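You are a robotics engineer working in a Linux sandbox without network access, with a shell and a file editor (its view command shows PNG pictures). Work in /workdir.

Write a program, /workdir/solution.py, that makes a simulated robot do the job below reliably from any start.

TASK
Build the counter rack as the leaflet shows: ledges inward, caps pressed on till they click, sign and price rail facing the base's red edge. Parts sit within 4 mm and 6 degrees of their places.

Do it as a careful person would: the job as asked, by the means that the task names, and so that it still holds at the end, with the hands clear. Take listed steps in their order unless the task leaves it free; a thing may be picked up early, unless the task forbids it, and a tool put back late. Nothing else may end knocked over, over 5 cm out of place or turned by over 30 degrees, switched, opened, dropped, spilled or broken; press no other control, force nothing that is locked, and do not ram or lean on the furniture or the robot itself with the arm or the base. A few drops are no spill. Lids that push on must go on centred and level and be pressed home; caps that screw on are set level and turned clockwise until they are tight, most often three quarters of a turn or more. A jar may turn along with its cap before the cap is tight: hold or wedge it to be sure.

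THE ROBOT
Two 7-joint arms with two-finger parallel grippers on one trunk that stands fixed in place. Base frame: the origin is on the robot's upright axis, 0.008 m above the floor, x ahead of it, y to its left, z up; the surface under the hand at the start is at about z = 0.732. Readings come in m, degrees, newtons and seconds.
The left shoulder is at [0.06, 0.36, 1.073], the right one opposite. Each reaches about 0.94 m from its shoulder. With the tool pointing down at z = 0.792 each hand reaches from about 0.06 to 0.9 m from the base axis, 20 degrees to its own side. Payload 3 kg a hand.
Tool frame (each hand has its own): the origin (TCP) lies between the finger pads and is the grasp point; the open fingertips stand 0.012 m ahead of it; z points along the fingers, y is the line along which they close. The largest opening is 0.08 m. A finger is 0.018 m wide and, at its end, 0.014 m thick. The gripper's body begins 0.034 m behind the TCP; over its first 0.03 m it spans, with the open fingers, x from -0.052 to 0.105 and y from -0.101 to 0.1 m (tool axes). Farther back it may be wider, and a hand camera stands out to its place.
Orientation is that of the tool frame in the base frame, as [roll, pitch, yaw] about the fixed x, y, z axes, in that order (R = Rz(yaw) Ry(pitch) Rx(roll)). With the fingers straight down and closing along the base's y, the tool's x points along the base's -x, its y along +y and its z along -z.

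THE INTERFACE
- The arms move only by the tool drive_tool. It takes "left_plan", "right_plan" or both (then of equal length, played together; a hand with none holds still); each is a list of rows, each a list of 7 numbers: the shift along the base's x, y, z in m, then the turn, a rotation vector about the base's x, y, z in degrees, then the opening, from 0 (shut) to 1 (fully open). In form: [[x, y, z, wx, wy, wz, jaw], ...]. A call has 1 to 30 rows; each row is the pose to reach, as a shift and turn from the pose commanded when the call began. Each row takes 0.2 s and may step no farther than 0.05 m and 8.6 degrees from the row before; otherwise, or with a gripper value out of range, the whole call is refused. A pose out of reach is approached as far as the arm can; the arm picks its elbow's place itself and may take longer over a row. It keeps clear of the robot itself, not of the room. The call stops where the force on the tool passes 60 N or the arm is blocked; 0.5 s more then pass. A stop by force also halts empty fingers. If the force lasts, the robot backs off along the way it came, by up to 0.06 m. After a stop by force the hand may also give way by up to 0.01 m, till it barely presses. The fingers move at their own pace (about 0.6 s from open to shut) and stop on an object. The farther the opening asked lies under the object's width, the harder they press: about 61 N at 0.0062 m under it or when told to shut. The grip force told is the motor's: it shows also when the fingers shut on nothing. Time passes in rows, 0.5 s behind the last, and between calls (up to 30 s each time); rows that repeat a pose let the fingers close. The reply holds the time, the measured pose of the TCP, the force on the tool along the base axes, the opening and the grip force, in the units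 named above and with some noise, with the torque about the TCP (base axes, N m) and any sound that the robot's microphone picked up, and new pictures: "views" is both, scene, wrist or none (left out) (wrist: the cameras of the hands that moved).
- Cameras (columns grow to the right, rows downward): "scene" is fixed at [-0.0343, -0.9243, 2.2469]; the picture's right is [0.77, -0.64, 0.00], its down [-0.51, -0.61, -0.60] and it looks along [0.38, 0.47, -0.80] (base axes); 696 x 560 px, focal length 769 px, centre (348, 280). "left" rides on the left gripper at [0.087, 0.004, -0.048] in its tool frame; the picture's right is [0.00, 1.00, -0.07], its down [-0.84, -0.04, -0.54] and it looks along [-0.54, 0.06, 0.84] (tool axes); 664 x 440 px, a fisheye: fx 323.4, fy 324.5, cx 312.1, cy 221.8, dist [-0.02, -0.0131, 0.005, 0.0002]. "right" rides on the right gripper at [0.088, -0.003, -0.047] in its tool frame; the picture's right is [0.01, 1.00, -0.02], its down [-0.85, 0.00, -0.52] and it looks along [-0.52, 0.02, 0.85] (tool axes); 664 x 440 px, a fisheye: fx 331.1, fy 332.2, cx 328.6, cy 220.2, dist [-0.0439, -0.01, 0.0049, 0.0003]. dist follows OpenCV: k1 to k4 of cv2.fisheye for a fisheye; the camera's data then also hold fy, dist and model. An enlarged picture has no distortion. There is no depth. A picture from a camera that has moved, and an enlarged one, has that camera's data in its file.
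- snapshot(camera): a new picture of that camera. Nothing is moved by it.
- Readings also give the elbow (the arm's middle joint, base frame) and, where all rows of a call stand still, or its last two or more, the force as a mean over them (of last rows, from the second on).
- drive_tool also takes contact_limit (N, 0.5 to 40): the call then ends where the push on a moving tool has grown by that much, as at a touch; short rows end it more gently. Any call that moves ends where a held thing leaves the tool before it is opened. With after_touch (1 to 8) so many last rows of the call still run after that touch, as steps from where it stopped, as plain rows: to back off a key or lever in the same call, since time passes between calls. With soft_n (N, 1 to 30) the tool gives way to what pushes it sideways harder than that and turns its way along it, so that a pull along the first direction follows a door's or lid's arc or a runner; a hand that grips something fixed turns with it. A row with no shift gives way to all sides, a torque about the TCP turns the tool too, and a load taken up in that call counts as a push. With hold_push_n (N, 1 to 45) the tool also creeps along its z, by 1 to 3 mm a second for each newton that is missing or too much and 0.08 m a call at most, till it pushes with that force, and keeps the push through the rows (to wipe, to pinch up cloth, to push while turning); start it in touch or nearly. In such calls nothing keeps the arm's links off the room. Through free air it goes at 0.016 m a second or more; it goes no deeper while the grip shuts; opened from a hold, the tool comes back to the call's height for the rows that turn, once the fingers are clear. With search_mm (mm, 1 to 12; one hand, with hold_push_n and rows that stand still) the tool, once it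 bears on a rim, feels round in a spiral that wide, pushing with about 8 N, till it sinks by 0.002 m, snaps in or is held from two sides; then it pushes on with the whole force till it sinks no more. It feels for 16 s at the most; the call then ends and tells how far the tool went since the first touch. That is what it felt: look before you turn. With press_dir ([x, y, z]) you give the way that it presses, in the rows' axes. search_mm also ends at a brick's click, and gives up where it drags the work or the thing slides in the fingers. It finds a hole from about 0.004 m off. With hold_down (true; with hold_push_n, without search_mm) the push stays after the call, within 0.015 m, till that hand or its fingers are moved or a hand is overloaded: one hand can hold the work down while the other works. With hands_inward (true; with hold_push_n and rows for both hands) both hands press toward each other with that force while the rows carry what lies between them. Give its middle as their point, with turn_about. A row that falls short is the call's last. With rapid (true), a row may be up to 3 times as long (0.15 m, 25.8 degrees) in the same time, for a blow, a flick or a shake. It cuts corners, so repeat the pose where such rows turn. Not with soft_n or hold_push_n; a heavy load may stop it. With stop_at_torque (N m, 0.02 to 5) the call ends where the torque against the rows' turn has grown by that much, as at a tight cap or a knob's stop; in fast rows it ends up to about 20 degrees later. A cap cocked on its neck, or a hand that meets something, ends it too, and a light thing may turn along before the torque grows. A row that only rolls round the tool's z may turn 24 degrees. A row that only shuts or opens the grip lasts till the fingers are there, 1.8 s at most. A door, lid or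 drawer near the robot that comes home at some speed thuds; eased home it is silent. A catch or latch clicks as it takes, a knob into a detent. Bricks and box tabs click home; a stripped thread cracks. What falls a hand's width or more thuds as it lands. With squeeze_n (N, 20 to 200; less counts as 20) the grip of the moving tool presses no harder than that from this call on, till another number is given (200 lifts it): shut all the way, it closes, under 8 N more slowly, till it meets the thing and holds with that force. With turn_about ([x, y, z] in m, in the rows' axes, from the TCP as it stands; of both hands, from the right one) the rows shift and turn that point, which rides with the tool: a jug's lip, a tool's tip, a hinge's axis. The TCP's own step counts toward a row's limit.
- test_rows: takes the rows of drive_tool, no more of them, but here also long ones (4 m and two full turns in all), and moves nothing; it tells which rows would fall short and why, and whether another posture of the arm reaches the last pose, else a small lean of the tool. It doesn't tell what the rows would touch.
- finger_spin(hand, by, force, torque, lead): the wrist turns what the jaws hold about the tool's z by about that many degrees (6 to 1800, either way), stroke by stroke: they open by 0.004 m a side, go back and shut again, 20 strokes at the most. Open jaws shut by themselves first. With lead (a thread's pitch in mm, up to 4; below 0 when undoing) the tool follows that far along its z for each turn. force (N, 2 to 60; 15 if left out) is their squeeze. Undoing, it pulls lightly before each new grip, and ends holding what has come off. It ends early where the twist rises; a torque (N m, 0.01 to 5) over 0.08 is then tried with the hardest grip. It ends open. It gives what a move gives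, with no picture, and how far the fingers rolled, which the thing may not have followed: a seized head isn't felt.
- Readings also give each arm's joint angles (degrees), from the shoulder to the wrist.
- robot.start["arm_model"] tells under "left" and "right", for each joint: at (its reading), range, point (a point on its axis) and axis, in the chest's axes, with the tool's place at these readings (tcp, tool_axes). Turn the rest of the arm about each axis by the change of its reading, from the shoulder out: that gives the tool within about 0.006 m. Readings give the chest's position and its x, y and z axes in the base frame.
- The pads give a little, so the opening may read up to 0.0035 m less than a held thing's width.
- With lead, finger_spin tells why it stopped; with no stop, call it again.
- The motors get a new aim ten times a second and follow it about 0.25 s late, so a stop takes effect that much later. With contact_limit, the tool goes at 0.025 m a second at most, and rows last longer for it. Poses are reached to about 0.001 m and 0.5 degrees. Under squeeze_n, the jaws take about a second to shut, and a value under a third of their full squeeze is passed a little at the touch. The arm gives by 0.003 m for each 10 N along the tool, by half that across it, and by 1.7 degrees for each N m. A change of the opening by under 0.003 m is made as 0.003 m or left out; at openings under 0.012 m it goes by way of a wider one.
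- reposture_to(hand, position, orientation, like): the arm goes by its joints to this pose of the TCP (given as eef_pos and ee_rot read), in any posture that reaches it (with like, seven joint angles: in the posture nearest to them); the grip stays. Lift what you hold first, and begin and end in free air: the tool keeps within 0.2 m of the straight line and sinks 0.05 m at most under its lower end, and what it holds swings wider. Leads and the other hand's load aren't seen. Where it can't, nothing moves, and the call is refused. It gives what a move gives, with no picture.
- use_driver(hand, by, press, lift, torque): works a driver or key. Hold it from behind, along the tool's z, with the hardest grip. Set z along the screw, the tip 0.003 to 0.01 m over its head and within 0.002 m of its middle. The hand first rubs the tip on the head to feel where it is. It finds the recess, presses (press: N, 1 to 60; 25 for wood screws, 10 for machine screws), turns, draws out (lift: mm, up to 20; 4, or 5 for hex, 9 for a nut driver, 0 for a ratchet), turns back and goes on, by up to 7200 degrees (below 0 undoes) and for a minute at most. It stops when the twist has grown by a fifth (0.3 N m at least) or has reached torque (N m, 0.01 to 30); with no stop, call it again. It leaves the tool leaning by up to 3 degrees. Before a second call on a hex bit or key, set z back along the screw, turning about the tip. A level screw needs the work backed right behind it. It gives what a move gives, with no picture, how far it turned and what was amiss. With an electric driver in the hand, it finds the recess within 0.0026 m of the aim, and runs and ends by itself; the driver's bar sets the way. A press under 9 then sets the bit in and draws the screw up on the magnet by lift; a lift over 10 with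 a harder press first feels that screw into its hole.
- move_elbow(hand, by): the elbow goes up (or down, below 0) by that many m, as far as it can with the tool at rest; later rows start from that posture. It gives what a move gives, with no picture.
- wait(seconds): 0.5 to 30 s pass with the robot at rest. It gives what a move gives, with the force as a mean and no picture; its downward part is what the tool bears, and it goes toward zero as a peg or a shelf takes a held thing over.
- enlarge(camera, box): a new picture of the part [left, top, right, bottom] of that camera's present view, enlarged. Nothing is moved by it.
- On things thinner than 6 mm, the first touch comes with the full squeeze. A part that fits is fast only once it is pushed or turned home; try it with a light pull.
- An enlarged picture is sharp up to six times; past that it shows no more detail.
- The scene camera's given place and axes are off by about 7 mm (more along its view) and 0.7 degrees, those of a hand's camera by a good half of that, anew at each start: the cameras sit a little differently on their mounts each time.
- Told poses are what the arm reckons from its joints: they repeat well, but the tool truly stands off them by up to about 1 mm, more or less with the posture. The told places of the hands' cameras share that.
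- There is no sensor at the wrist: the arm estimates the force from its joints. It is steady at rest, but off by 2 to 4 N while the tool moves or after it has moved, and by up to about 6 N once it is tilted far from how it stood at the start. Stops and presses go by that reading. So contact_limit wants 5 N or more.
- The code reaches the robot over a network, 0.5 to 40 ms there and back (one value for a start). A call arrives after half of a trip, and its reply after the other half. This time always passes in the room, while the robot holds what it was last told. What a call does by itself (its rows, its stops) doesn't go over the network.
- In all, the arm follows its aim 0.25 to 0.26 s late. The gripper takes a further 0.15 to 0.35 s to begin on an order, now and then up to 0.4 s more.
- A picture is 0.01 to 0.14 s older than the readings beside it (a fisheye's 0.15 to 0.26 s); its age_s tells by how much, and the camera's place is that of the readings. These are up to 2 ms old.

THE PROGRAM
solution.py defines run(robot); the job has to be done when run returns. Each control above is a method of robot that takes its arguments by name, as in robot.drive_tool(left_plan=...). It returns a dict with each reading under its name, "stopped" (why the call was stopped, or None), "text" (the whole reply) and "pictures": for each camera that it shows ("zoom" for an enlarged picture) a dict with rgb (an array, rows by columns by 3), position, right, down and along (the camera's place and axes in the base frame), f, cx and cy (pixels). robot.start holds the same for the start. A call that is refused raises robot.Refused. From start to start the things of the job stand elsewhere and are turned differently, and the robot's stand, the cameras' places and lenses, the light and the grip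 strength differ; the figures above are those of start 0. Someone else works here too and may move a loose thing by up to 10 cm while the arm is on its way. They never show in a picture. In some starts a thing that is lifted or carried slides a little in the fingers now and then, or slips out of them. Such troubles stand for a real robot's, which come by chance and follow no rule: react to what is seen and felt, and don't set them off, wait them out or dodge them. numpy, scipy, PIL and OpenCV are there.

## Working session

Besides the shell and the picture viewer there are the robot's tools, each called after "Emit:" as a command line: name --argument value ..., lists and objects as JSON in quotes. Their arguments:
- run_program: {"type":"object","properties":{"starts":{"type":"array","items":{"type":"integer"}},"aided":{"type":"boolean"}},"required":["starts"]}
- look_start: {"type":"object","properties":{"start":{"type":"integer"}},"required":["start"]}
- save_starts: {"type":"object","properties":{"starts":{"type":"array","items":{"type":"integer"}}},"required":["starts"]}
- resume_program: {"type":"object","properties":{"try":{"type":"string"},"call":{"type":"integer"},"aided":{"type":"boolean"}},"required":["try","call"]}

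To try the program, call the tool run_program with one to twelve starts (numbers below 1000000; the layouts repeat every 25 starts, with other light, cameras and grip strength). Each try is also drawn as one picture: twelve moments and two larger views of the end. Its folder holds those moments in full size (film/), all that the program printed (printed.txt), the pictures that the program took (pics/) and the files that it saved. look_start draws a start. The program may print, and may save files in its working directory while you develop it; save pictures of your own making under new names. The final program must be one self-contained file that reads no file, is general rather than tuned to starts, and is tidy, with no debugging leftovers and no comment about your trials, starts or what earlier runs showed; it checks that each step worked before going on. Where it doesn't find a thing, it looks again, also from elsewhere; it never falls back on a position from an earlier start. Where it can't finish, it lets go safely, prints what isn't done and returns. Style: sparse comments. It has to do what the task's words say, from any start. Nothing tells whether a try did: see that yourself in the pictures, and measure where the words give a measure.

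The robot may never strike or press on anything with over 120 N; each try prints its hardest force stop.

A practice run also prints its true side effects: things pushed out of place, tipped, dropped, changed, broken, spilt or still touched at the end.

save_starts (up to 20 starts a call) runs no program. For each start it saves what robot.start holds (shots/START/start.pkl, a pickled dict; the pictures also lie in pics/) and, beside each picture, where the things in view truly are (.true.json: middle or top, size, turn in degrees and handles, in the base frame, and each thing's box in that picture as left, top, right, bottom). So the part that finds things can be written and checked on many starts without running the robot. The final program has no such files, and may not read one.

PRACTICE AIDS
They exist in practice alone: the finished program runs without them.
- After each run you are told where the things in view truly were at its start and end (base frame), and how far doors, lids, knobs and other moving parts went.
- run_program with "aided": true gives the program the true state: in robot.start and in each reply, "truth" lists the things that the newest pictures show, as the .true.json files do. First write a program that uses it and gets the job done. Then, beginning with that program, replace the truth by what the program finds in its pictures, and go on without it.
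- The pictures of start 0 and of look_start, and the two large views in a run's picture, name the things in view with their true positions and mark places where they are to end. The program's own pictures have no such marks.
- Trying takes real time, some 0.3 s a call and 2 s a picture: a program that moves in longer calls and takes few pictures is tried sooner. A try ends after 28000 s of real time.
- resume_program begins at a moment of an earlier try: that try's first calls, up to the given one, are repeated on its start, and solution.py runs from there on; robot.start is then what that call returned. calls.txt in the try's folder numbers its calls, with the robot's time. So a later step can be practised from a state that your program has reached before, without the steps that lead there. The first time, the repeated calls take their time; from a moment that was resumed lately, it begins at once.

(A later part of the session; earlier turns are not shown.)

```bash
cd /workdir && cat src/d_arm.py src/e_plan.py
```

```text
# ---------------------------------------------------------------- arms

DOWN = pose(np.diag([-1.0, 1.0, -1.0]))
Posture = namedtuple("Posture", "elbow wrist spare_reach bend spin forearm")


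def tool_pose(at, yaw=0.0, pitch=0.0, roll=0.0):
    """Fingers down and the camera toward the robot at zero; pitch lifts the camera's side."""
    return upright(*at, yaw) @ DOWN @ turn(EY, pitch) @ turn(EX, roll)


def lean_and_yaw(T):
    axis = np.cross(-EZ, T[:3, 2])
    lean = unit(axis) * np.arctan2(np.linalg.norm(axis), -T[2, 2])
    return lean, yaw_of(twist([0, 0, 0, *-lean]) @ T @ DOWN)


def fingers(tool, width):
    return [Thing(FINGER, tool @ turn(EZ, side) @ shift(y=width / 2)) for side in (0, 180)]


def drive_arms(robot, plans, **options):
    """Plays each arm's poses as rows; returns why the arms stopped short, or None."""
    for row in range(0, max(map(len, plans.values())), 30):
        parts = {arm: poses[row:row + 30] for arm, poses in plans.items()}
        reply = robot.drive_tool(**{f"{arm.hand}_plan": arm.rows(part) for arm, part in parts.items()}, **options)
        stopped = reply["stopped"] or ("out of reach" if "out of reach" in reply["text"] else None)
        for arm, part in parts.items():
            arm.read(reply)
            arm.aim = arm.pose if stopped else part[-1]
            arm.check_hold()
        if stopped:
            return stopped
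    return None


class Arm:
    def __init__(self, robot, hand):
        self.robot, self.hand = robot, hand
        start = robot.start
        model = start["arm_model"][hand]
        chest = pose(np.transpose(start["chest axes"]), start["chest position"])
        self.points, self.axes = apply(chest, model["point"]), np.array(model["axis"]) @ chest[:3, :3].T
        self.rest, self.spin_range = np.array(model["at"]), model["range"][6]
        self.offsets = np.zeros(7)
        self.held, self.grip, self.heard, self.lookout = None, np.eye(4), "", None
        self.read(start)
        self.aim, self.jaw = self.pose, self.width
        self.shoulder, elbow, wrist = self.points[[0, 3, 5]]
        self.upper, self.fore = np.linalg.norm(elbow - self.shoulder), np.linalg.norm(wrist - elbow)
        self.droop = np.arccos(abs(unit(wrist - elbow) @ self.axes[4]))
        wrist = apply(inv(self.pose), wrist)
        self.crank, self.neck = np.hypot(*wrist[:2]), -wrist[2]
        self.sense = np.sign(self.axes[6] @ self.pose[:3, 2])
        self.side = np.sign(self.shoulder[1])
        self.lens = View(start["pictures"][hand])
        self.bracket = inv(self.pose) @ self.lens.told
        self.tune(np.eye(4), np.zeros(7))

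    def tune(self, mount, offsets):
        self.mount, self.offsets = mount, offsets
        self.body = Kind("hand", hand_pieces(self.camera))

    def read(self, reply):
        def own(name):
            return np.array(reply[f"{self.hand}_{name}"], float)

        told = pose(Rotation.from_euler("xyz", own("ee_rot"), degrees=True).as_matrix(), own("eef_pos"))
        self.force, self.width = own("contact_force"), float(own("gripper_width"))
        T, self.screws = np.eye(4), np.zeros((7, 6))
        for k, angle in enumerate(own("joint angles") - self.rest):
            axis = T[:3, :3] @ self.axes[k]
            self.screws[k] = *np.cross(apply(T, self.points[k]), axis), *axis
            T = T @ pose(at=self.points[k]) @ turn(self.axes[k], angle) @ pose(at=-self.points[k])
        self.told, self.reply = told, reply
        self.heard += reply["text"]
        if self.held:
            self.held.pose = self.pose @ self.grip

    def check_hold(self):
        if self.held and self.width < MM:
            thing, self.held = self.held, None
            thing.lost = True
            raise Trouble(f"a {thing.kind.name} slipped out of the fingers")

    @property
    def pose(self):
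        return twist(self.offsets @ self.screws) @ self.told

    @property
    def camera(self):
        return self.bracket @ self.mount

    def posture(self, poses):
        """How the arm stands for each pose, with the elbow up."""
        poses = np.reshape(poses, (-1, 4, 4))
        z = poses[:, :3, 2]
        flange = poses[:, :3, 3] - self.neck * z
        forearm = unit(unit(flange - self.shoulder) - 0.4 * EZ)
        for _ in range(4):
            back = -unit(forearm - (forearm * z).sum(1, keepdims=True) * z)
            wrist = flange + self.crank * back
            span = np.linalg.norm(wrist - self.shoulder, axis=1, keepdims=True)
            out = (wrist - self.shoulder) / span
            up = unit(EZ - out[:, 2:] * out)
            rise = np.arccos(np.clip((self.fore ** 2 + span ** 2 - self.upper ** 2) / (2 * self.fore * span), -1, 1))
            elbow = wrist - self.fore * (np.cos(rise) * out - np.sin(rise) * up)
            forearm = np.cos(rise + self.droop) * out - np.sin(rise + self.droop) * up
        bend = np.degrees(np.arccos(np.clip((forearm * z).sum(1), -1, 1)))
        x = poses[:, :3, 0]
        spin = self.sense * np.degrees(np.arctan2((np.cross(back, x) * z).sum(1), (back * x).sum(1)))
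        middle = np.mean(self.spin_range)
        return Posture(elbow, wrist, self.upper + self.fore - span[:, 0], bend, middle + wrap(spin - middle), forearm)

    def strain(self, poses):
        """0 for a comfortable pose, 1 at the limit of what the arm can do."""
        _, _, spare, bend, spin, _ = self.posture(poses)
        room = np.minimum(spin - self.spin_range[0], self.spin_range[1] - spin)
        return np.max([0 * spare, (0.04 - spare) / 0.034, (spare - 0.38) / 0.06, (32 - bend) / 18,
                       (bend - 120) / 35, (28 - room) / 20], axis=0)

    def between(self, A, B, step, angle, eased=False):
        """Poses from A (left out) to B, turning the way round that the last joint allows."""
        (lean_a, yaw_a), (lean_b, yaw_b) = lean_and_yaw(A), lean_and_yaw(B)
        spun = -self.sense * np.diff(self.posture([A, B]).spin)[0]
        yaw = spun + wrap(yaw_b - yaw_a - spun)
        turned = abs(yaw) + np.degrees(np.linalg.norm(lean_b - lean_a))
        n = max(1, int(np.ceil(max(apart(A, B)[0] / step, turned / angle))))
        far = apart(A, B)[0] > 5 * MM or turned > 2
        paces = [0.3, 0.7] + [1] * (n - 2) + [0.6, 0.25] if eased and far else [1] * n
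        return [twist([*(A[:3, 3] + k * (B - A)[:3, 3]), *(lean_a + k * (lean_b - lean_a))])
                @ turn(EZ, yaw_a + k * yaw) @ DOWN for k in np.cumsum(paces) / sum(paces)]

    def hand_parts(self, tool, width):
        return [Thing(self.body, tool), *fingers(tool, width)]

    def limbs(self, tool):
        _, (wrist,), *_, (forearm,) = self.posture(tool)
        hinge = unit(np.cross(tool[:3, 2], wrist - tool[:3, 3]))
        return [Thing(kind, pose(np.column_stack([np.cross(hinge, z), hinge, z]), wrist))
                for kind, z in ((WRIST, tool[:3, 2]), (FOREARM, -forearm))]

    @property
    def parts(self):
        return self.hand_parts(self.pose, self.width) + self.limbs(self.pose)

    def rows(self, poses):
        return np.array([[*(T - self.aim)[:3, 3], *np.degrees(rotvec(T[:3, :3] @ self.aim[:3, :3].T)),
                          np.clip(self.jaw / 0.08, 0, 1)] for T in poses]).tolist()

    def drive(self, poses, **options):
        return drive_arms(self.robot, {self: poses}, **options)

    def go(self, *goals, step=0.035):
        legs = [(A, B) for A, B in zip((self.aim, *goals), goals) if not np.allclose(A, B)]
        stopped = self.drive([T for A, B in legs for T in self.between(A, B, step, 7.5, eased=True)])
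        if stopped:
            raise Trouble(f"the {self.hand} arm stopped on its way ({stopped})")

    def swing(self, goal):
        """Goes a long way in stages, and brings the elbow back up where it has sagged."""
        for stage in self.between(self.aim, goal, 0.25, 130):
            self.go(stage)
            if np.linalg.norm(self.posture(self.pose).elbow - self.reply[f"{self.hand}_elbow"]) > 0.035:
                self.read(self.robot.move_elbow(hand=self.hand, by=0.3))
                self.check_hold()

    def reaches(self, goal, step=4 * MM):
        """Feels its way to the goal; False if a touch ends the move short of it."""
        touched = self.drive(self.between(self.aim, goal, step, 2), contact_limit=8)
        return not touched or apart(self.pose, goal)[0] < 2.5 * MM

    def trim(self, within=0.6 * MM):
        """Takes out what the tool, or the far corners of what it holds, stand off their aim."""
        goal = self.aim
        points = self.held.moved(self.grip).corners if self.held else box(0.03, 0.03, 0.0)
        for _ in range(3):
            miss = (np.abs(apply(goal, points) - apply(self.pose, points)) * (1, 1, 0.4)).max()
            if miss < within:
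                break
            gain = 1.0 if miss > 1.5 * MM else 0.55
            turned = rotvec(goal[:3, :3] @ self.pose[:3, :3].T)
            step = twist(gain * np.append((goal - self.pose)[:3, 3], turned))
            if self.drive([pose(step[:3, :3] @ self.aim[:3, :3], self.aim[:3, 3] + step[:3, 3])]):
                return
        self.aim = goal

    def set_jaw(self, width, **options):
        self.jaw = width
        return self.drive([self.aim], **options)

    def open_wide(self):
        if not self.held and self.jaw < 0.08:
            self.set_jaw(0.08)

    def take_hold(self, thing, grasp):
        off = inv(self.pose) @ thing.pose @ grasp.tool
        self.held = thing
        self.grip = twist(np.append(off[:3, 3], rotvec(off[:3, :3])) * (1, 0, 1, 0, 1, 0)) @ grasp.grip

    def let_go(self):
        self.held = None
        self.set_jaw(opening(max(self.width, 5 * MM)))

    @property
    def hold(self):
        return Grasp(inv(self.grip), self.grip, self.width, 0)

    @property
    def heard_click(self):
        return bool(re.search("heard:.*(snap|click)", self.heard))

    def stands_at(self, T):
        return T is not None and np.all(np.less(apart(self.aim, T), (0.01, 3)))

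    def rest_for(self, seconds=0.5):
        self.read(self.robot.wait(seconds=seconds))
        self.check_hold()

    def viewpoint(self, target, distance, yaw=0.0, pitch=0.0, roll=0.0):
        """Tool pose from which the camera looks at the target."""
        T = tool_pose((0, 0, 0), yaw, pitch, roll)
        return pose(at=target - apply(T @ self.camera, distance * EZ)) @ T

    def look(self, points=None, size=380, margin=15):
        """An enlarged picture round the points, or of the middle of the camera's view."""
        lens = self.lens
        lens.told = self.pose @ self.bracket
        lens.correct(self.mount)
        low, high = lens.c - size / 2, lens.c + size / 2
        if points is not None:
            uv = np.clip(lens.project(points), lens.c - 235, lens.c + 235)
            low, high = uv.min(0) - margin, uv.max(0) + margin
            grow = np.maximum(110 - (high - low), 0) / 2
            low, high = low - grow, high + grow
        low, high = np.clip(low, 0, lens.size - 40), np.clip(high, 40, lens.size)
        reply = self.robot.enlarge(camera=self.hand, box=[int(k) for k in (*low, *high)])
        self.heard += reply["text"]
        view = View(reply["pictures"]["zoom"], self.hand, self.pose, self.width, self.screws)
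        view.correct(self.mount, self.offsets)
        return view


# ---------------------------------------------------------------- planning

AMPLE = 25 * MM


class Bench:
    """The top's height, and its sides as rows of outward normal and distance."""

    def __init__(self, level, sides):
        self.level, self.sides = level, np.array(sides)

    def margin(self, points):
        """How far inside the top's edges the points are."""
        return (self.sides[:, 2] - points[..., :2] @ self.sides[:, :2].T).min(-1)


class Room:
    """What a hand and its load have to keep clear of."""

    def __init__(self, things, bench=None):
        cloud = np.concatenate([[-EZ], *(thing.world(thing.kind.skin) for thing in things)])
        self.cloud, self.bench = np.ascontiguousarray(cloud[np.argsort(cloud[:, 2])].T), bench

    def near(self, corners, margin=AMPLE):
        low, high = corners.min(0) - margin, corners.max(0) + margin
        x, y, _ = above = self.cloud[:, np.searchsorted(self.cloud[2], low[2]):]
        return above[:, (x > low[0]) & (x < high[0]) & (y > low[1]) & (y < high[1])].T

    def gap(self, thing):
        corners = thing.corners
        points = self.near(corners)
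        nearest = thing.kind.gaps(thing.local(points)).min() if len(points) else AMPLE
        return min(nearest, corners[:, 2].min() - self.bench.level if self.bench else AMPLE, AMPLE)

    def finger_gap(self, tool, width):
        return min(map(self.gap, fingers(tool, width)))

    def hand_gap(self, arm, tool):
        return min(map(self.gap, [Thing(arm.body, tool), *arm.limbs(tool)]))

    def arm_gap(self, arm, tool):
        """The least gap of the arm and its load; the bench's edge counts as a wall for the load's middle."""
        gap = min(self.hand_gap(arm, tool), self.finger_gap(tool, max(arm.jaw, arm.width)))
        if arm.held:
            load = arm.held.moved(tool @ arm.grip)
            gap = min(gap, self.gap(load), max(self.bench.margin(load.centre), 0) + 7 * MM)
        return gap

    def route(self, arm, start, goal):
        """Corner poses of a short, clear way to the goal, or None."""
        ends = [(T, self.arm_gap(arm, T) - 1.5 * MM) for T in (start, goal)]
        limit = max(1.0, *arm.strain([start, goal]) + 0.02)
        nodes = [start, goal]
        for T, up in itertools.product((start, goal), (0, 0.04, 0.08, 0.12, 0.17, 0.23, 0.3)):
            inward = unit((arm.shoulder - T[:3, 3]) * (1, 1, 0))
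            if not up or T[2, 3] + up < self.bench.level + 0.46:
                nodes += [pose(turn(np.cross(EZ, inward), lean)[:3, :3] @ T[:3, :3], T[:3, 3] + up * EZ + back * inward)
                          for back, lean in ((0, 0), (0.05, 0), (0.14, 0), (0, 25))[not up:]]
        nodes = np.array(nodes)
        marks = np.hstack([nodes[:, :3, 3], 0.2 * nodes[:, :3, 2]])

        @functools.cache
        def clear(i, j, margin):
            poses = arm.between(nodes[i], nodes[j], 0.015, 5)
            return arm.strain(poses).max() <= limit and all(
                self.arm_gap(arm, T) >= min(margin, *(gap + 10 * margin * apart(T, end)[0] for end, gap in ends))
                for T in poses[::3] + poses[1::3] + poses[2::3])

        for margin in (20 * MM, 6 * MM, min(6 * MM, *(gap for _, gap in ends))):
            free = [k < 2 or clear(k, k, margin) for k in range(len(nodes))]
            lengths = np.where(np.outer(free, free), np.linalg.norm(marks[:, None] - marks, axis=2) + 0.02, 0)
            while (before := dijkstra(lengths, indices=0, return_predecessors=True)[1])[1] >= 0:
                legs = [(before[1], 1)]
                while legs[0][0]:
                    legs.insert(0, (before[legs[0][0]], legs[0][0]))
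                blocked = next((leg for leg in legs if not clear(*leg, margin)), None)
                if not blocked:
                    return [nodes[j] for _, j in legs]
                lengths[blocked] = 0
        return None


# tool: where the tool goes, in the thing's frame. grip: the thing in the tool's frame once the pads have squared it.
Grasp = namedtuple("Grasp", "tool grip width cost")


@functools.cache
def grasps_for(kind, scale):
    grasps = []

    def add(x, y, z, yaws, width, pitches, cost=0.0, roll=0):
        for yaw, pitch in itertools.product(yaws, pitches):
            at = np.array([x, y, z]) * MM * scale
            tool, squared = (tool_pose(at, yaw, pitch, k) @ shift(z=-7 * MM) for k in (roll, 0))
            beyond_view = apply(inv(squared), kind.corners * scale)[:, 0].max() > 0.082
            grasps.append(Grasp(tool, inv(squared), width * MM * scale,
                                cost + abs(x + y) / 80 + (abs(pitch) + 3 * abs(roll)) / 40 + 1.5 * beyond_view))

    if kind in (LONG, SHORT):
        spots = range(-96, 97, 12) if kind is LONG else (0, *(side * x for x in range(16, 50, 3) for side in (-1, 1)))
        for x, (z, cost) in itertools.product(spots, ((14, 0), (19, 0.4), (22, 1), (24, 2))):
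            add(x, 0, z, (0, 180), 5, range(-30, 31, 10 if kind is LONG else 5), cost)
    elif kind is POST:
        for z, cost in ((160, 0), (163, 0.3)):
            add(0, 0, z, QUARTERS, 18, range(-45, 46, 5), cost)
        for z in (25, 85):
            add(0, 0, z, QUARTERS, 18, (-120, -90, 90, 120), 8)
    elif kind is BOARD:
        for y in (-20, 0, 20):
            add(0, y, 22, (90, 270), 12, range(-30, 31, 10))
    elif kind is CAP:
        for z, cost in ((8.5, 0), (11, 0.3)):
            add(0, 0, z, QUARTERS, 23.2, range(-50, 51, 5), cost)
    elif kind is BASE:
        for i, j in CORNERS:
            add(70 * i, 115 * j, 27, [-90 * j], 26.6, range(-20, 11, 10))
    else:
        middle, size = (k(kind.pieces[0], axis=0) / MM for k in (np.mean, np.ptp))
        top = middle[2] + size[2] / 2
        for x, roll in itertools.product(range(-70, 71, 14), range(-24, 25, 4)):
            for depth, cost in ((3, 0), (0.5, 1.5)) if roll or kind is RAIL else [(10, 0)]:
                add(x, middle[1], top - depth, (0, 180), size[1], range(-30, 31, 10), cost, roll)
    return grasps


def lying_grasps(thing):
    """Grasps from above, across a thing that lies in any way."""
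    spans, grasps = np.ptp(thing.kind.pieces[0], axis=0), []
    for axis in thing.pose[:3, :3].T[(spans > 0.6 * spans.max()) & (np.abs(thing.pose[2, :3]) < 0.8)]:
        across = unit(np.cross(EZ, axis))
        frame = pose(np.column_stack([axis, across, np.cross(axis, across)]), thing.centre)
        points = apply(inv(frame), thing.world(thing.kind.skin))
        spots = np.arange(-6, 7) * 10 * MM
        for x in spots[np.abs(spots) < spans.max() / 2 - 6 * MM]:
            low, high = (k(points[np.abs(points[:, 0] - x) < 14 * MM], axis=0) for k in (np.min, np.max))
            for yaw, pitch in itertools.product((0, 180), range(-45, 46, 15)):
                tip = 5 * np.cos(np.radians(pitch)) + 9 * np.sin(np.radians(abs(pitch)))
                at = x, (low + high)[1] / 2, low[2] + (tip + 1) * MM
                tool = inv(thing.pose) @ frame @ tool_pose(at, yaw, pitch) @ shift(z=-7 * MM)
                width = (high - low)[1]
                grasps.append(Grasp(tool, inv(tool), width, abs(x) / 0.08 + abs(pitch) / 20 + width / 0.005))
    return grasps


def opening(width, wide=False):
    return min(width + (13 if wide else 8) * MM, 0.08)


def crowding(gap, least, enough):
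    """What a gap costs: nothing if it is enough, and no end under the least."""
    return np.inf if gap < least else 3 * max(0, (enough - gap) / (enough - least)) ** 2


def filled_in(way, step=12 * MM):
    """Poses all along a way that doesn't turn."""
    return np.concatenate([np.linspace(A, B, int(apart(A, B)[0] / step) + 2) for A, B in zip(way, way[1:])])


class Station:
    """A way that a thing is to be taken from or brought along, and what each grasp costs there."""

    def __init__(self, room, arm, grasps, way, squared=True, leeway=0.0):
        self.room, self.arm, self.grasps, self.leeway = room, arm, grasps, leeway
        self.tools = np.array(way)[None] @ np.array([inv(g.grip) if squared else g.tool for g in grasps])[:, None]
        strain = arm.strain(self.tools).reshape(len(grasps), -1).max(1)
        self.effort = np.where(strain < 0.95 + 30 * leeway, 2 * strain ** 3, np.inf)
        self.crowding = functools.cache(self.crowding)

    def crowding(self, k):
        hand, tips = self.room.hand_gap(self.arm, self.tools[k, -1]), AMPLE
        for tool in filled_in(self.tools[k, ::-1]):
            hand = min(hand, self.room.gap(Thing(self.arm.body, tool)))
            tips = min(tips, self.room.finger_gap(tool, opening(self.grasps[k].width)))
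            cost = crowding(hand + self.leeway, 1.5 * MM, 8 * MM) + crowding(tips + self.leeway, 0.8 * MM, 3 * MM)
            if cost == np.inf:
                break
        return cost


class Meeting:
    """Where one hand can pass its load to the other, and what each of the taker's grasps costs there."""

    ATTITUDES = Rotation.random(1200, random_state=1).as_matrix()

    def __init__(self, spots, giver, hold, taker, grasps):
        self.giver, self.hold, self.taker, self.grasps = giver, hold, taker, grasps
        self.effort, self.hand = np.zeros(len(grasps)), Room(giver.hand_parts(inv(hold.grip), opening(hold.width)))
        places = np.array([pose(R) for R in self.ATTITUDES])
        places = np.concatenate([pose(at=spot) @ places for spot, _ in spots])
        cost = np.repeat([cost for _, cost in spots], len(self.ATTITUDES)) + self.unease(giver, places @ inv(hold.grip))
        self.places, self.cost = places[cost < np.inf], cost[cost < np.inf]
        self.crowding = functools.cache(self.crowding)

    @staticmethod
    def unease(arm, tools):
        strain, (_, sideways, upward) = arm.strain(tools), tools[:, :3, 2].T
        return np.where((strain < 0.5) & (upward < 0.15), strain + (1 + upward) ** 2 + 0.5 * (1 + arm.side * sideways), np.inf)

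    def ranked(self, grasp):
        cost = self.cost + self.unease(self.taker, self.places @ inv(grasp.grip))
        return [(cost[n], self.places[n]) for n in np.argsort(cost)[:150] if cost[n] < np.inf]

    def crowding(self, k):
        grasp = self.grasps[k]
        taken = Room(self.taker.hand_parts(inv(grasp.grip), grasp.width))
        gaps = []
        for (room, arm, hold), back in itertools.product(((self.hand, self.taker, grasp), (taken, self.giver, self.hold)),
                                                         (0, 0.015, 0.03, 0.05)):
            gaps.append([room.gap(part) for part in arm.hand_parts(inv(hold.grip) @ shift(z=-back), opening(hold.width))])
            hand, *tips = np.min(gaps, axis=0)
            cost = crowding(hand, 12 * MM, AMPLE) + crowding(min(tips), 1.5 * MM, 20 * MM)
            if cost == np.inf:
                return cost
        return cost + min([cost for cost, _ in self.ranked(grasp)], default=np.inf)


def best_grasp(*stations):
    """Cost and the grasp that serves all the stations best; None if no grasp does."""
    grasps = stations[0].grasps
    floor = sum(station.effort for station in stations) + [grasp.cost for grasp in grasps]
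    best = np.inf, None
    for k in np.argsort(floor):
        cost = floor[k]
        if cost >= best[0]:
            break
        for station in stations:
            cost += station.crowding(k) if cost < best[0] else 0
        if cost < best[0]:
            best = cost, grasps[k]
    return best
```

```bash
cd /workdir && cat src/f_rack.py src/g_cell.py
```

```text
# ---------------------------------------------------------------- the rack

SIDES = ("right", "rear", "left", "front")


class Seat:
    """A part's place in the rack. The way in is given as (outward, upward) in mm, and ends where it is let go."""

    def __init__(self, name, kind, place, steps):
        self.name, self.kind, self.place, self.steps = name, kind, place, steps
        self.thing = None

    def way(self, symmetry):
        return [raised(self.place(), up * MM) @ shift(y=-out * MM) @ symmetry for out, up in self.steps]

    def nearest(self, thing):
        return min((self.place() @ symmetry for symmetry in self.kind.symmetries), key=lambda T: apart(T, thing.pose)[1])

    def holds(self, thing):
        place = thing.moved(self.nearest(thing))
        return (np.linalg.norm(thing.corners - place.corners, axis=1).max() < 4 * MM
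                and apart(thing.pose, place.pose)[1] < 6)


class Rack:
    """The leaflet's steps, each a list of seats that are filled from one kind of part."""

    def __init__(self, base):
        self.base, fill = base, functools.partial
        way = [(0, 60), (0, 36), (0, 0)]
        self.posts = [Seat(f"post {k + 1}", POST, fill(base.frame, 70 * i, 115 * j, 12, 90 * k), way)
                      for k, (i, j) in enumerate(CORNERS)]
        self.steps = [self.posts]
        # Between the short sides' posts the hand gets only just deep enough to start a beam in its pockets.
        shy = np.interp(base.scale, (0.97, 1.02), (8, 11))
        for tier, height in zip(("lower", "upper"), TIERS):
            beams = []
            for k, side in enumerate(SIDES):
                kind, out, drop = (LONG, 16, 0) if k % 2 else (SHORT, 35, shy)
                way = [(out, 150), (out, 23), (0, 23), (0, drop)] if tier == "lower" else [(0, 65), (0, 42), (0, 0)]
                beams.append(Seat(f"{tier} {side} beam", kind, fill(self.beam_place, k, height), way))
            way = [(0, up) for up in ((150, 130, 108, 18, 0) if tier == "lower" else (60, 39, 0))]
            self.steps += [beams[0::2], beams[1::2], [Seat(f"{tier} board", BOARD, fill(self.board_place, height), way)]]
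        way = [(0, 45), (0, 19), (0, 0)]
        self.carriers = beams[3], beams[1]
        self.steps += [[Seat(f"cap {k + 1}", CAP, fill(self.place_on, post, 166), [(0, 45), (0, 14), (0, 0)])
                        for k, post in enumerate(self.posts)],
                       [Seat("sign", SIGN, fill(self.astride, beams[1], 180), way)],
                       [Seat("price rail", RAIL, fill(self.astride, beams[3], 0), way)]]
        self.seats = sum(self.steps, [])

    @staticmethod
    def place_on(seat, height):
        return seat.thing.frame(z=height)

    @staticmethod
    def astride(seat, yaw):
        beam = seat.thing
        return upright(*beam.frame(z=22)[:2, 3], beam.frame(z=11)[2, 3], yaw_of(beam.pose) + yaw)

    def beam_place(self, k, height):
        a, b = (self.place_on(self.posts[n % 4], height + 20)[:3, 3] for n in (k, k + 1))
        return upright(*(a + b)[:2] / 2, self.base.frame(z=12 + height)[2, 3], np.degrees(np.arctan2(*(b - a)[1::-1])))

    def board_place(self, height):
        rear, front = (self.beam_place(k, height + 3) for k in (1, 3))
        return upright(*(rear + front)[:3, 3] / 2, yaw_of(rear) + wrap(yaw_of(front) - yaw_of(rear), 180) / 2)

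    @property
    def things(self):
        return [self.base, *(seat.thing for seat in self.seats if seat.thing)]

    @property
    def corners(self):
        return np.concatenate([thing.corners for thing in self.things])

    def open_seats(self):
        """The empty seats of the first step that is not complete."""
        return next(filter(None, ([seat for seat in step if not seat.thing] for step in self.steps)), [])

    def track(self, views, others, slack=3 * MM):
        """Fits the rack as one body; returns how well the views bear it out."""
        frame = self.things[:5]
        motion = fit_together(views, frame, np.array([1, 1, 0, 0, 0, 0.5]) * slack / MM, others, slack, self.base.pose)
        for thing in self.things[5:]:
            thing.pose = motion @ thing.pose
        return support(views, frame, others)

    def register(self, view, others):
        """Corrects the aim of a distant camera by the rack that it shows."""
        copies = [thing.moved(thing.pose) for thing in self.things]
        others = [other for other in others if other not in self.things] + copies[5:]
        view.pose = inv(fit_together([view], copies[:5], (0, 0, 0, 0.2, 0.2, 0), others, 3 * MM, view.pose)) @ view.pose

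    def take_up_play(self, views, others):
        """Fits how the posts lean in their sockets and the top beams in their pockets."""
        for seat in self.posts:
            if seat.thing:
                fit_pose(views, seat.thing, (0, 0, 0, 0.2, 0.2, 0.4), others, 2 * MM, seat.thing.frame(z=15))
        for seat in self.carriers:
            if seat.thing:
                fit_pose(views, seat.thing, (0.3, 0.3, 0, 0.5, 0, 0.1), others, 2 * MM)


def finished_rack(base):
    rack = Rack(base)
    for seat in rack.seats:
        seat.thing = Thing(seat.kind, seat.place(), base.scale)
    return rack


# ---------------------------------------------------------------- moving about and keeping stock

# Where a hand looks (x, y to its own side, height over the bench), from how far, and its yaw and pitch.
SURVEY = ((0.72, 0.52, 0, 0.45, 0, 10), (0.80, 0.47, 0.13, 0.38, 30, 0), (0.82, 0.38, 0.13, 0.38, 0, -3),
          (0.80, 0.33, 0.13, 0.38, -35, -3), (0.70, 0.22, 0, 0.48, 0, 20), (0.74, -0.02, 0, 0.45, -20, 3),
          (0.62, 0.10, 0, 0.34, -90, 25), (0.60, 0.22, 0, 0.36, -170, 25), (0.66, 0.32, 0, 0.42, -90, 0),
          (0.62, 0.34, 0, 0.36, 70, 15))
STOCK = ((POST, 4, 12), (LONG, 4, 0), (SHORT, 4, 0), (BOARD, 2, 0), (CAP, 4, 0), (RAIL, 1, 18), (SIGN, 1, 18))
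IN_REACH = (0.43, -0.85), (1.02, 0.75)
CLEAR = 0.55


class Cell:
    """The two arms, and what is known of the things on the bench."""

    def __init__(self, robot):
        self.robot, self.arms = robot, [Arm(robot, hand) for hand in HANDS]
        self.bench, self.scale = Bench(0.74, [(-1, 0, 0)]), 1.0
        self.stock, self.rack = [], None

    @property
    def things(self):
        return [thing for thing in self.stock if not thing.lost]

    @property
    def lost(self):
        return [thing for thing in self.stock if thing.lost]

    @property
    def loose(self):
        return [thing for thing in self.besides(*self.rack.things, *(arm.held for arm in self.arms)) if thing.kind.tint]

    def besides(self, *things):
        return [thing for thing in self.things if thing not in things]

    def other(self, arm):
        return self.arms[arm is self.arms[0]]

    def nearer_arm(self, point):
        return min(self.arms, key=lambda arm: np.linalg.norm(arm.shoulder - point) - bool(arm.held))

    def room(self, *without, parts=()):
        return Room([*self.besides(*without, *(arm.held for arm in self.arms)), *parts], self.bench)

    def follow(self, arm, goal):
        distance, angle = apart(arm.aim, arm.pose)
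        if distance > 2 * MM or angle > 1:
            arm.aim = arm.pose
        way = self.room(parts=self.other(arm).parts).route(arm, arm.aim, goal)
        if way is None:
            raise Trouble(f"the {arm.hand} arm has no clear way")
        for corner in way:
            arm.swing(corner)

    def travel(self, arm, goal):
        other = self.other(arm)
        if other.jaw and not other.stands_at(other.lookout):
            self.park(other)
        self.follow(arm, goal)

    def park(self, arm):
        home = tool_pose((0.38, arm.side * 0.55, 1.1))
        if not arm.stands_at(home):
            self.follow(arm, home)

    def is_free(self, room, arm, tool):
        return min(room.finger_gap(tool, 0.08), room.arm_gap(arm, tool)) >= AMPLE

    def watch(self, arm, points):
        """Pictures of the points on the rack, from the hand itself and from the other one, which looks from aside."""
        other = self.other(arm)
        if not other.stands_at(other.lookout):
            target, room = self.rack.base.frame(z=160)[:3, 3], self.room(parts=arm.parts)
            poses = [other.viewpoint(target, distance, -other.side * yaw, pitch)
                     for yaw in (45, 55, 65, 75) for pitch in (-25, -15, -5) for distance in (0.52, 0.58)]
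            other.lookout = next((T for T in poses if other.strain(T) < 0.6 and self.is_free(room, other, T)), poses[-1])
            self.follow(other, other.lookout)
            other.open_wide()
        return self.look_together(arm, points)

    def look_together(self, arm, points):
        arm.rest_for()
        other = self.other(arm)
        other.read(arm.reply)
        near, far = arm.look(points), other.look(points)
        near.blockers, far.blockers = other.parts, arm.parts
        return [near, far]

    def glance(self, arm, points=None):
        arm.rest_for()
        return arm.look(points)

    def inspect(self, points, count=2, distance=0.25, arm=None):
        """Pictures of the points from several sides."""
        target, room, views = (points.min(0) + points.max(0)) / 2, self.room(), []
        arm = arm or self.nearer_arm(target)
        self.park(self.other(arm))
        poses = np.array([arm.viewpoint(target, distance * far, yaw, pitch)
                          for far in (1, 1.25, 1.6) for yaw in range(0, 360, 20) for pitch in (-15, 0, 15)])
        eyes = (poses @ arm.camera)[:, :3, 3] - target
        strain = arm.strain(poses)
        cost = np.where(strain < 0.7, strain / 3 + np.linalg.norm(eyes, axis=1) / distance - unit(eyes)[:, 2], np.inf)
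        while len(views) < count:
            spins = arm.posture(poses).spin - arm.posture(arm.aim).spin
            k = np.argmin(cost + np.abs(spins) / 250 + 2 * np.linalg.norm((poses - arm.aim)[:, :3, 3], axis=1))
            if cost[k] == np.inf:
                raise Trouble("there is no free place to look from")
            cost[k] = np.inf
            if self.is_free(room, arm, poses[k]):
                self.follow(arm, poses[k])
                arm.open_wide()
                views.append(self.glance(arm, points))
                cost += 3 * ramp(unit(eyes) @ unit(eyes[k]), 0.78, 1)
        return views

    def sweep(self):
        """Pictures of the whole bench."""
        views = []
        for arm in self.arms:
            self.park(self.other(arm))
            for x, y, z, distance, yaw, pitch in SURVEY:
                goal = arm.viewpoint(np.array([x, arm.side * y, self.bench.level + z]), distance, arm.side * yaw, pitch)
                if arm.strain(goal) < 1 and self.is_free(self.room(), arm, goal):
                    self.follow(arm, goal)
                    arm.open_wide()
                    views.append(self.glance(arm))
        return views

    def survey(self):
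        views, calibration = self.sweep(), Calibration(self.bench.level)
        calibration.improve(views, Chart(*IN_REACH, 1.4 * MM), 24, 1.5 * MM)
        chart = Chart(*IN_REACH, 2 * MM)
        bases = locate(chart, views, BASE, 0.98, calibration.level, least=0.2)
        if not bases:
            raise Trouble("the base is not in sight")
        base = bases[0]
        size_up(views, base, calibration.level)
        boards = locate(chart, views, BOARD, base.scale, calibration.level, 2, bases)
        calibration.improve(views, Chart(*IN_REACH, 0.8 * MM), 5, 0.2 * MM, bases + boards)
        for arm in self.arms:
            arm.tune(*calibration.errors(arm.hand))
        size_up(views, base, calibration.level)
        level, self.scale, self.rack = calibration.level, base.scale, Rack(base)
        self.stock = [base, *find_leaflet(views, base)]
        for kind, count, height in STOCK:
            found = locate(chart, views, kind, self.scale, level + height * MM * self.scale, count, self.things)
            if len(found) < count:
                raise Trouble(f"only {len(found)} of {count} found: {kind.name}")
            self.stock += found
            if kind is POST:
                middle = np.mean([post.pose[:2, 3] for post in found], axis=0)
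                self.stock.append(Thing(POST_STAND, upright(*middle, level, yaw_of(found[0].pose)), self.scale))
            if height:
                self.stock += [Thing(POST_CUP if kind is POST else SIGN_STAND, t.pose, self.scale) for t in found]
        self.bench = find_bench(views, level, self.loose)
        posts = [thing for thing in self.loose if thing.kind is POST]
        views = self.inspect(np.concatenate([post.corners for post in posts]), 2, 0.3)
        for post in posts * 2:
            self.confirm(views, post)

    def confirm(self, views, thing):
        """Refits a loose thing, also which way round it stands; False if the views don't show it there."""
        others = self.besides(thing)
        guesses = [thing.turned(EZ, yaw) for yaw in {POST: QUARTERS, LONG: (0, 180), SHORT: (0, 180)}.get(thing.kind, [0])]
        worth, best = best_fit(views, guesses, (2, 2, 0, 0, 0, 2), others, 3 * MM)
        print('   confirm',thing.kind.name,round(worth,2),(best.pose-thing.pose)[:2,3]*1e3,round(apart(thing.pose,best.pose)[1],2))
        if worth >= CLEAR:
            thing.pose = best.pose
        return worth >= CLEAR

    def search(self):
        for thing in self.lost:
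            centre = np.append(thing.centre[:2], self.bench.level)
            views = self.inspect(centre + box(0.2, 0.2, 0.0), 3, 0.36)
            thing.pose=getattr(thing,'origin',thing.pose)
            if self.confirm(views, thing):
                thing.lost=False
                continue
            found = locate(Chart(centre - 0.3, centre + 0.3, 2 * MM), views, thing.kind, self.scale, self.bench.level, 1, self.things, thing.kind is not BASE)
            found = found or locate(Chart(*IN_REACH, 2 * MM), views+self.sweep(), thing.kind, self.scale, self.bench.level, 1, self.things, thing.kind is not BASE)
            if not found:
                raise RuntimeError(f"a {thing.kind.name} is lost")
            thing.pose,thing.lost = found[0].pose,False
            print('found',thing.kind.name,thing.centre,tilt_of(thing.pose))

    def check_seat(self, views, seat):
        """Whether the views show the seat's part sitting in it."""
        thing = seat.thing
        worth, seen = best_fit(views, [thing.moved(thing.pose)], (2, 2, 2, 1.5, 1.5, 1.5), self.besides(thing))
        D=inv(seat.nearest(seen))@seen.pose;print('   seated',seat.name,round(worth,2),D[:3,3]*1e3,np.degrees(rotvec(D[:3,:3])))
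        return worth >= CLEAR and seat.holds(seen)

    def check_rack(self, count=2):
        """Looks the rack over and refits it."""
        views = self.inspect(self.rack.corners, count, 0.3)
        before=self.rack.base.pose
        worth = self.rack.track(views, self.things, 8 * MM)
        print('   rack',round(worth,2),(self.rack.base.pose-before)[:2,3]*1e3,round(apart(self.rack.base.pose,before)[1],2))
        if worth < CLEAR:
            self.rack.base.lost = True
            raise Trouble("the rack is not where it was")
        self.rack.take_up_play(views, self.things)
        return views
```

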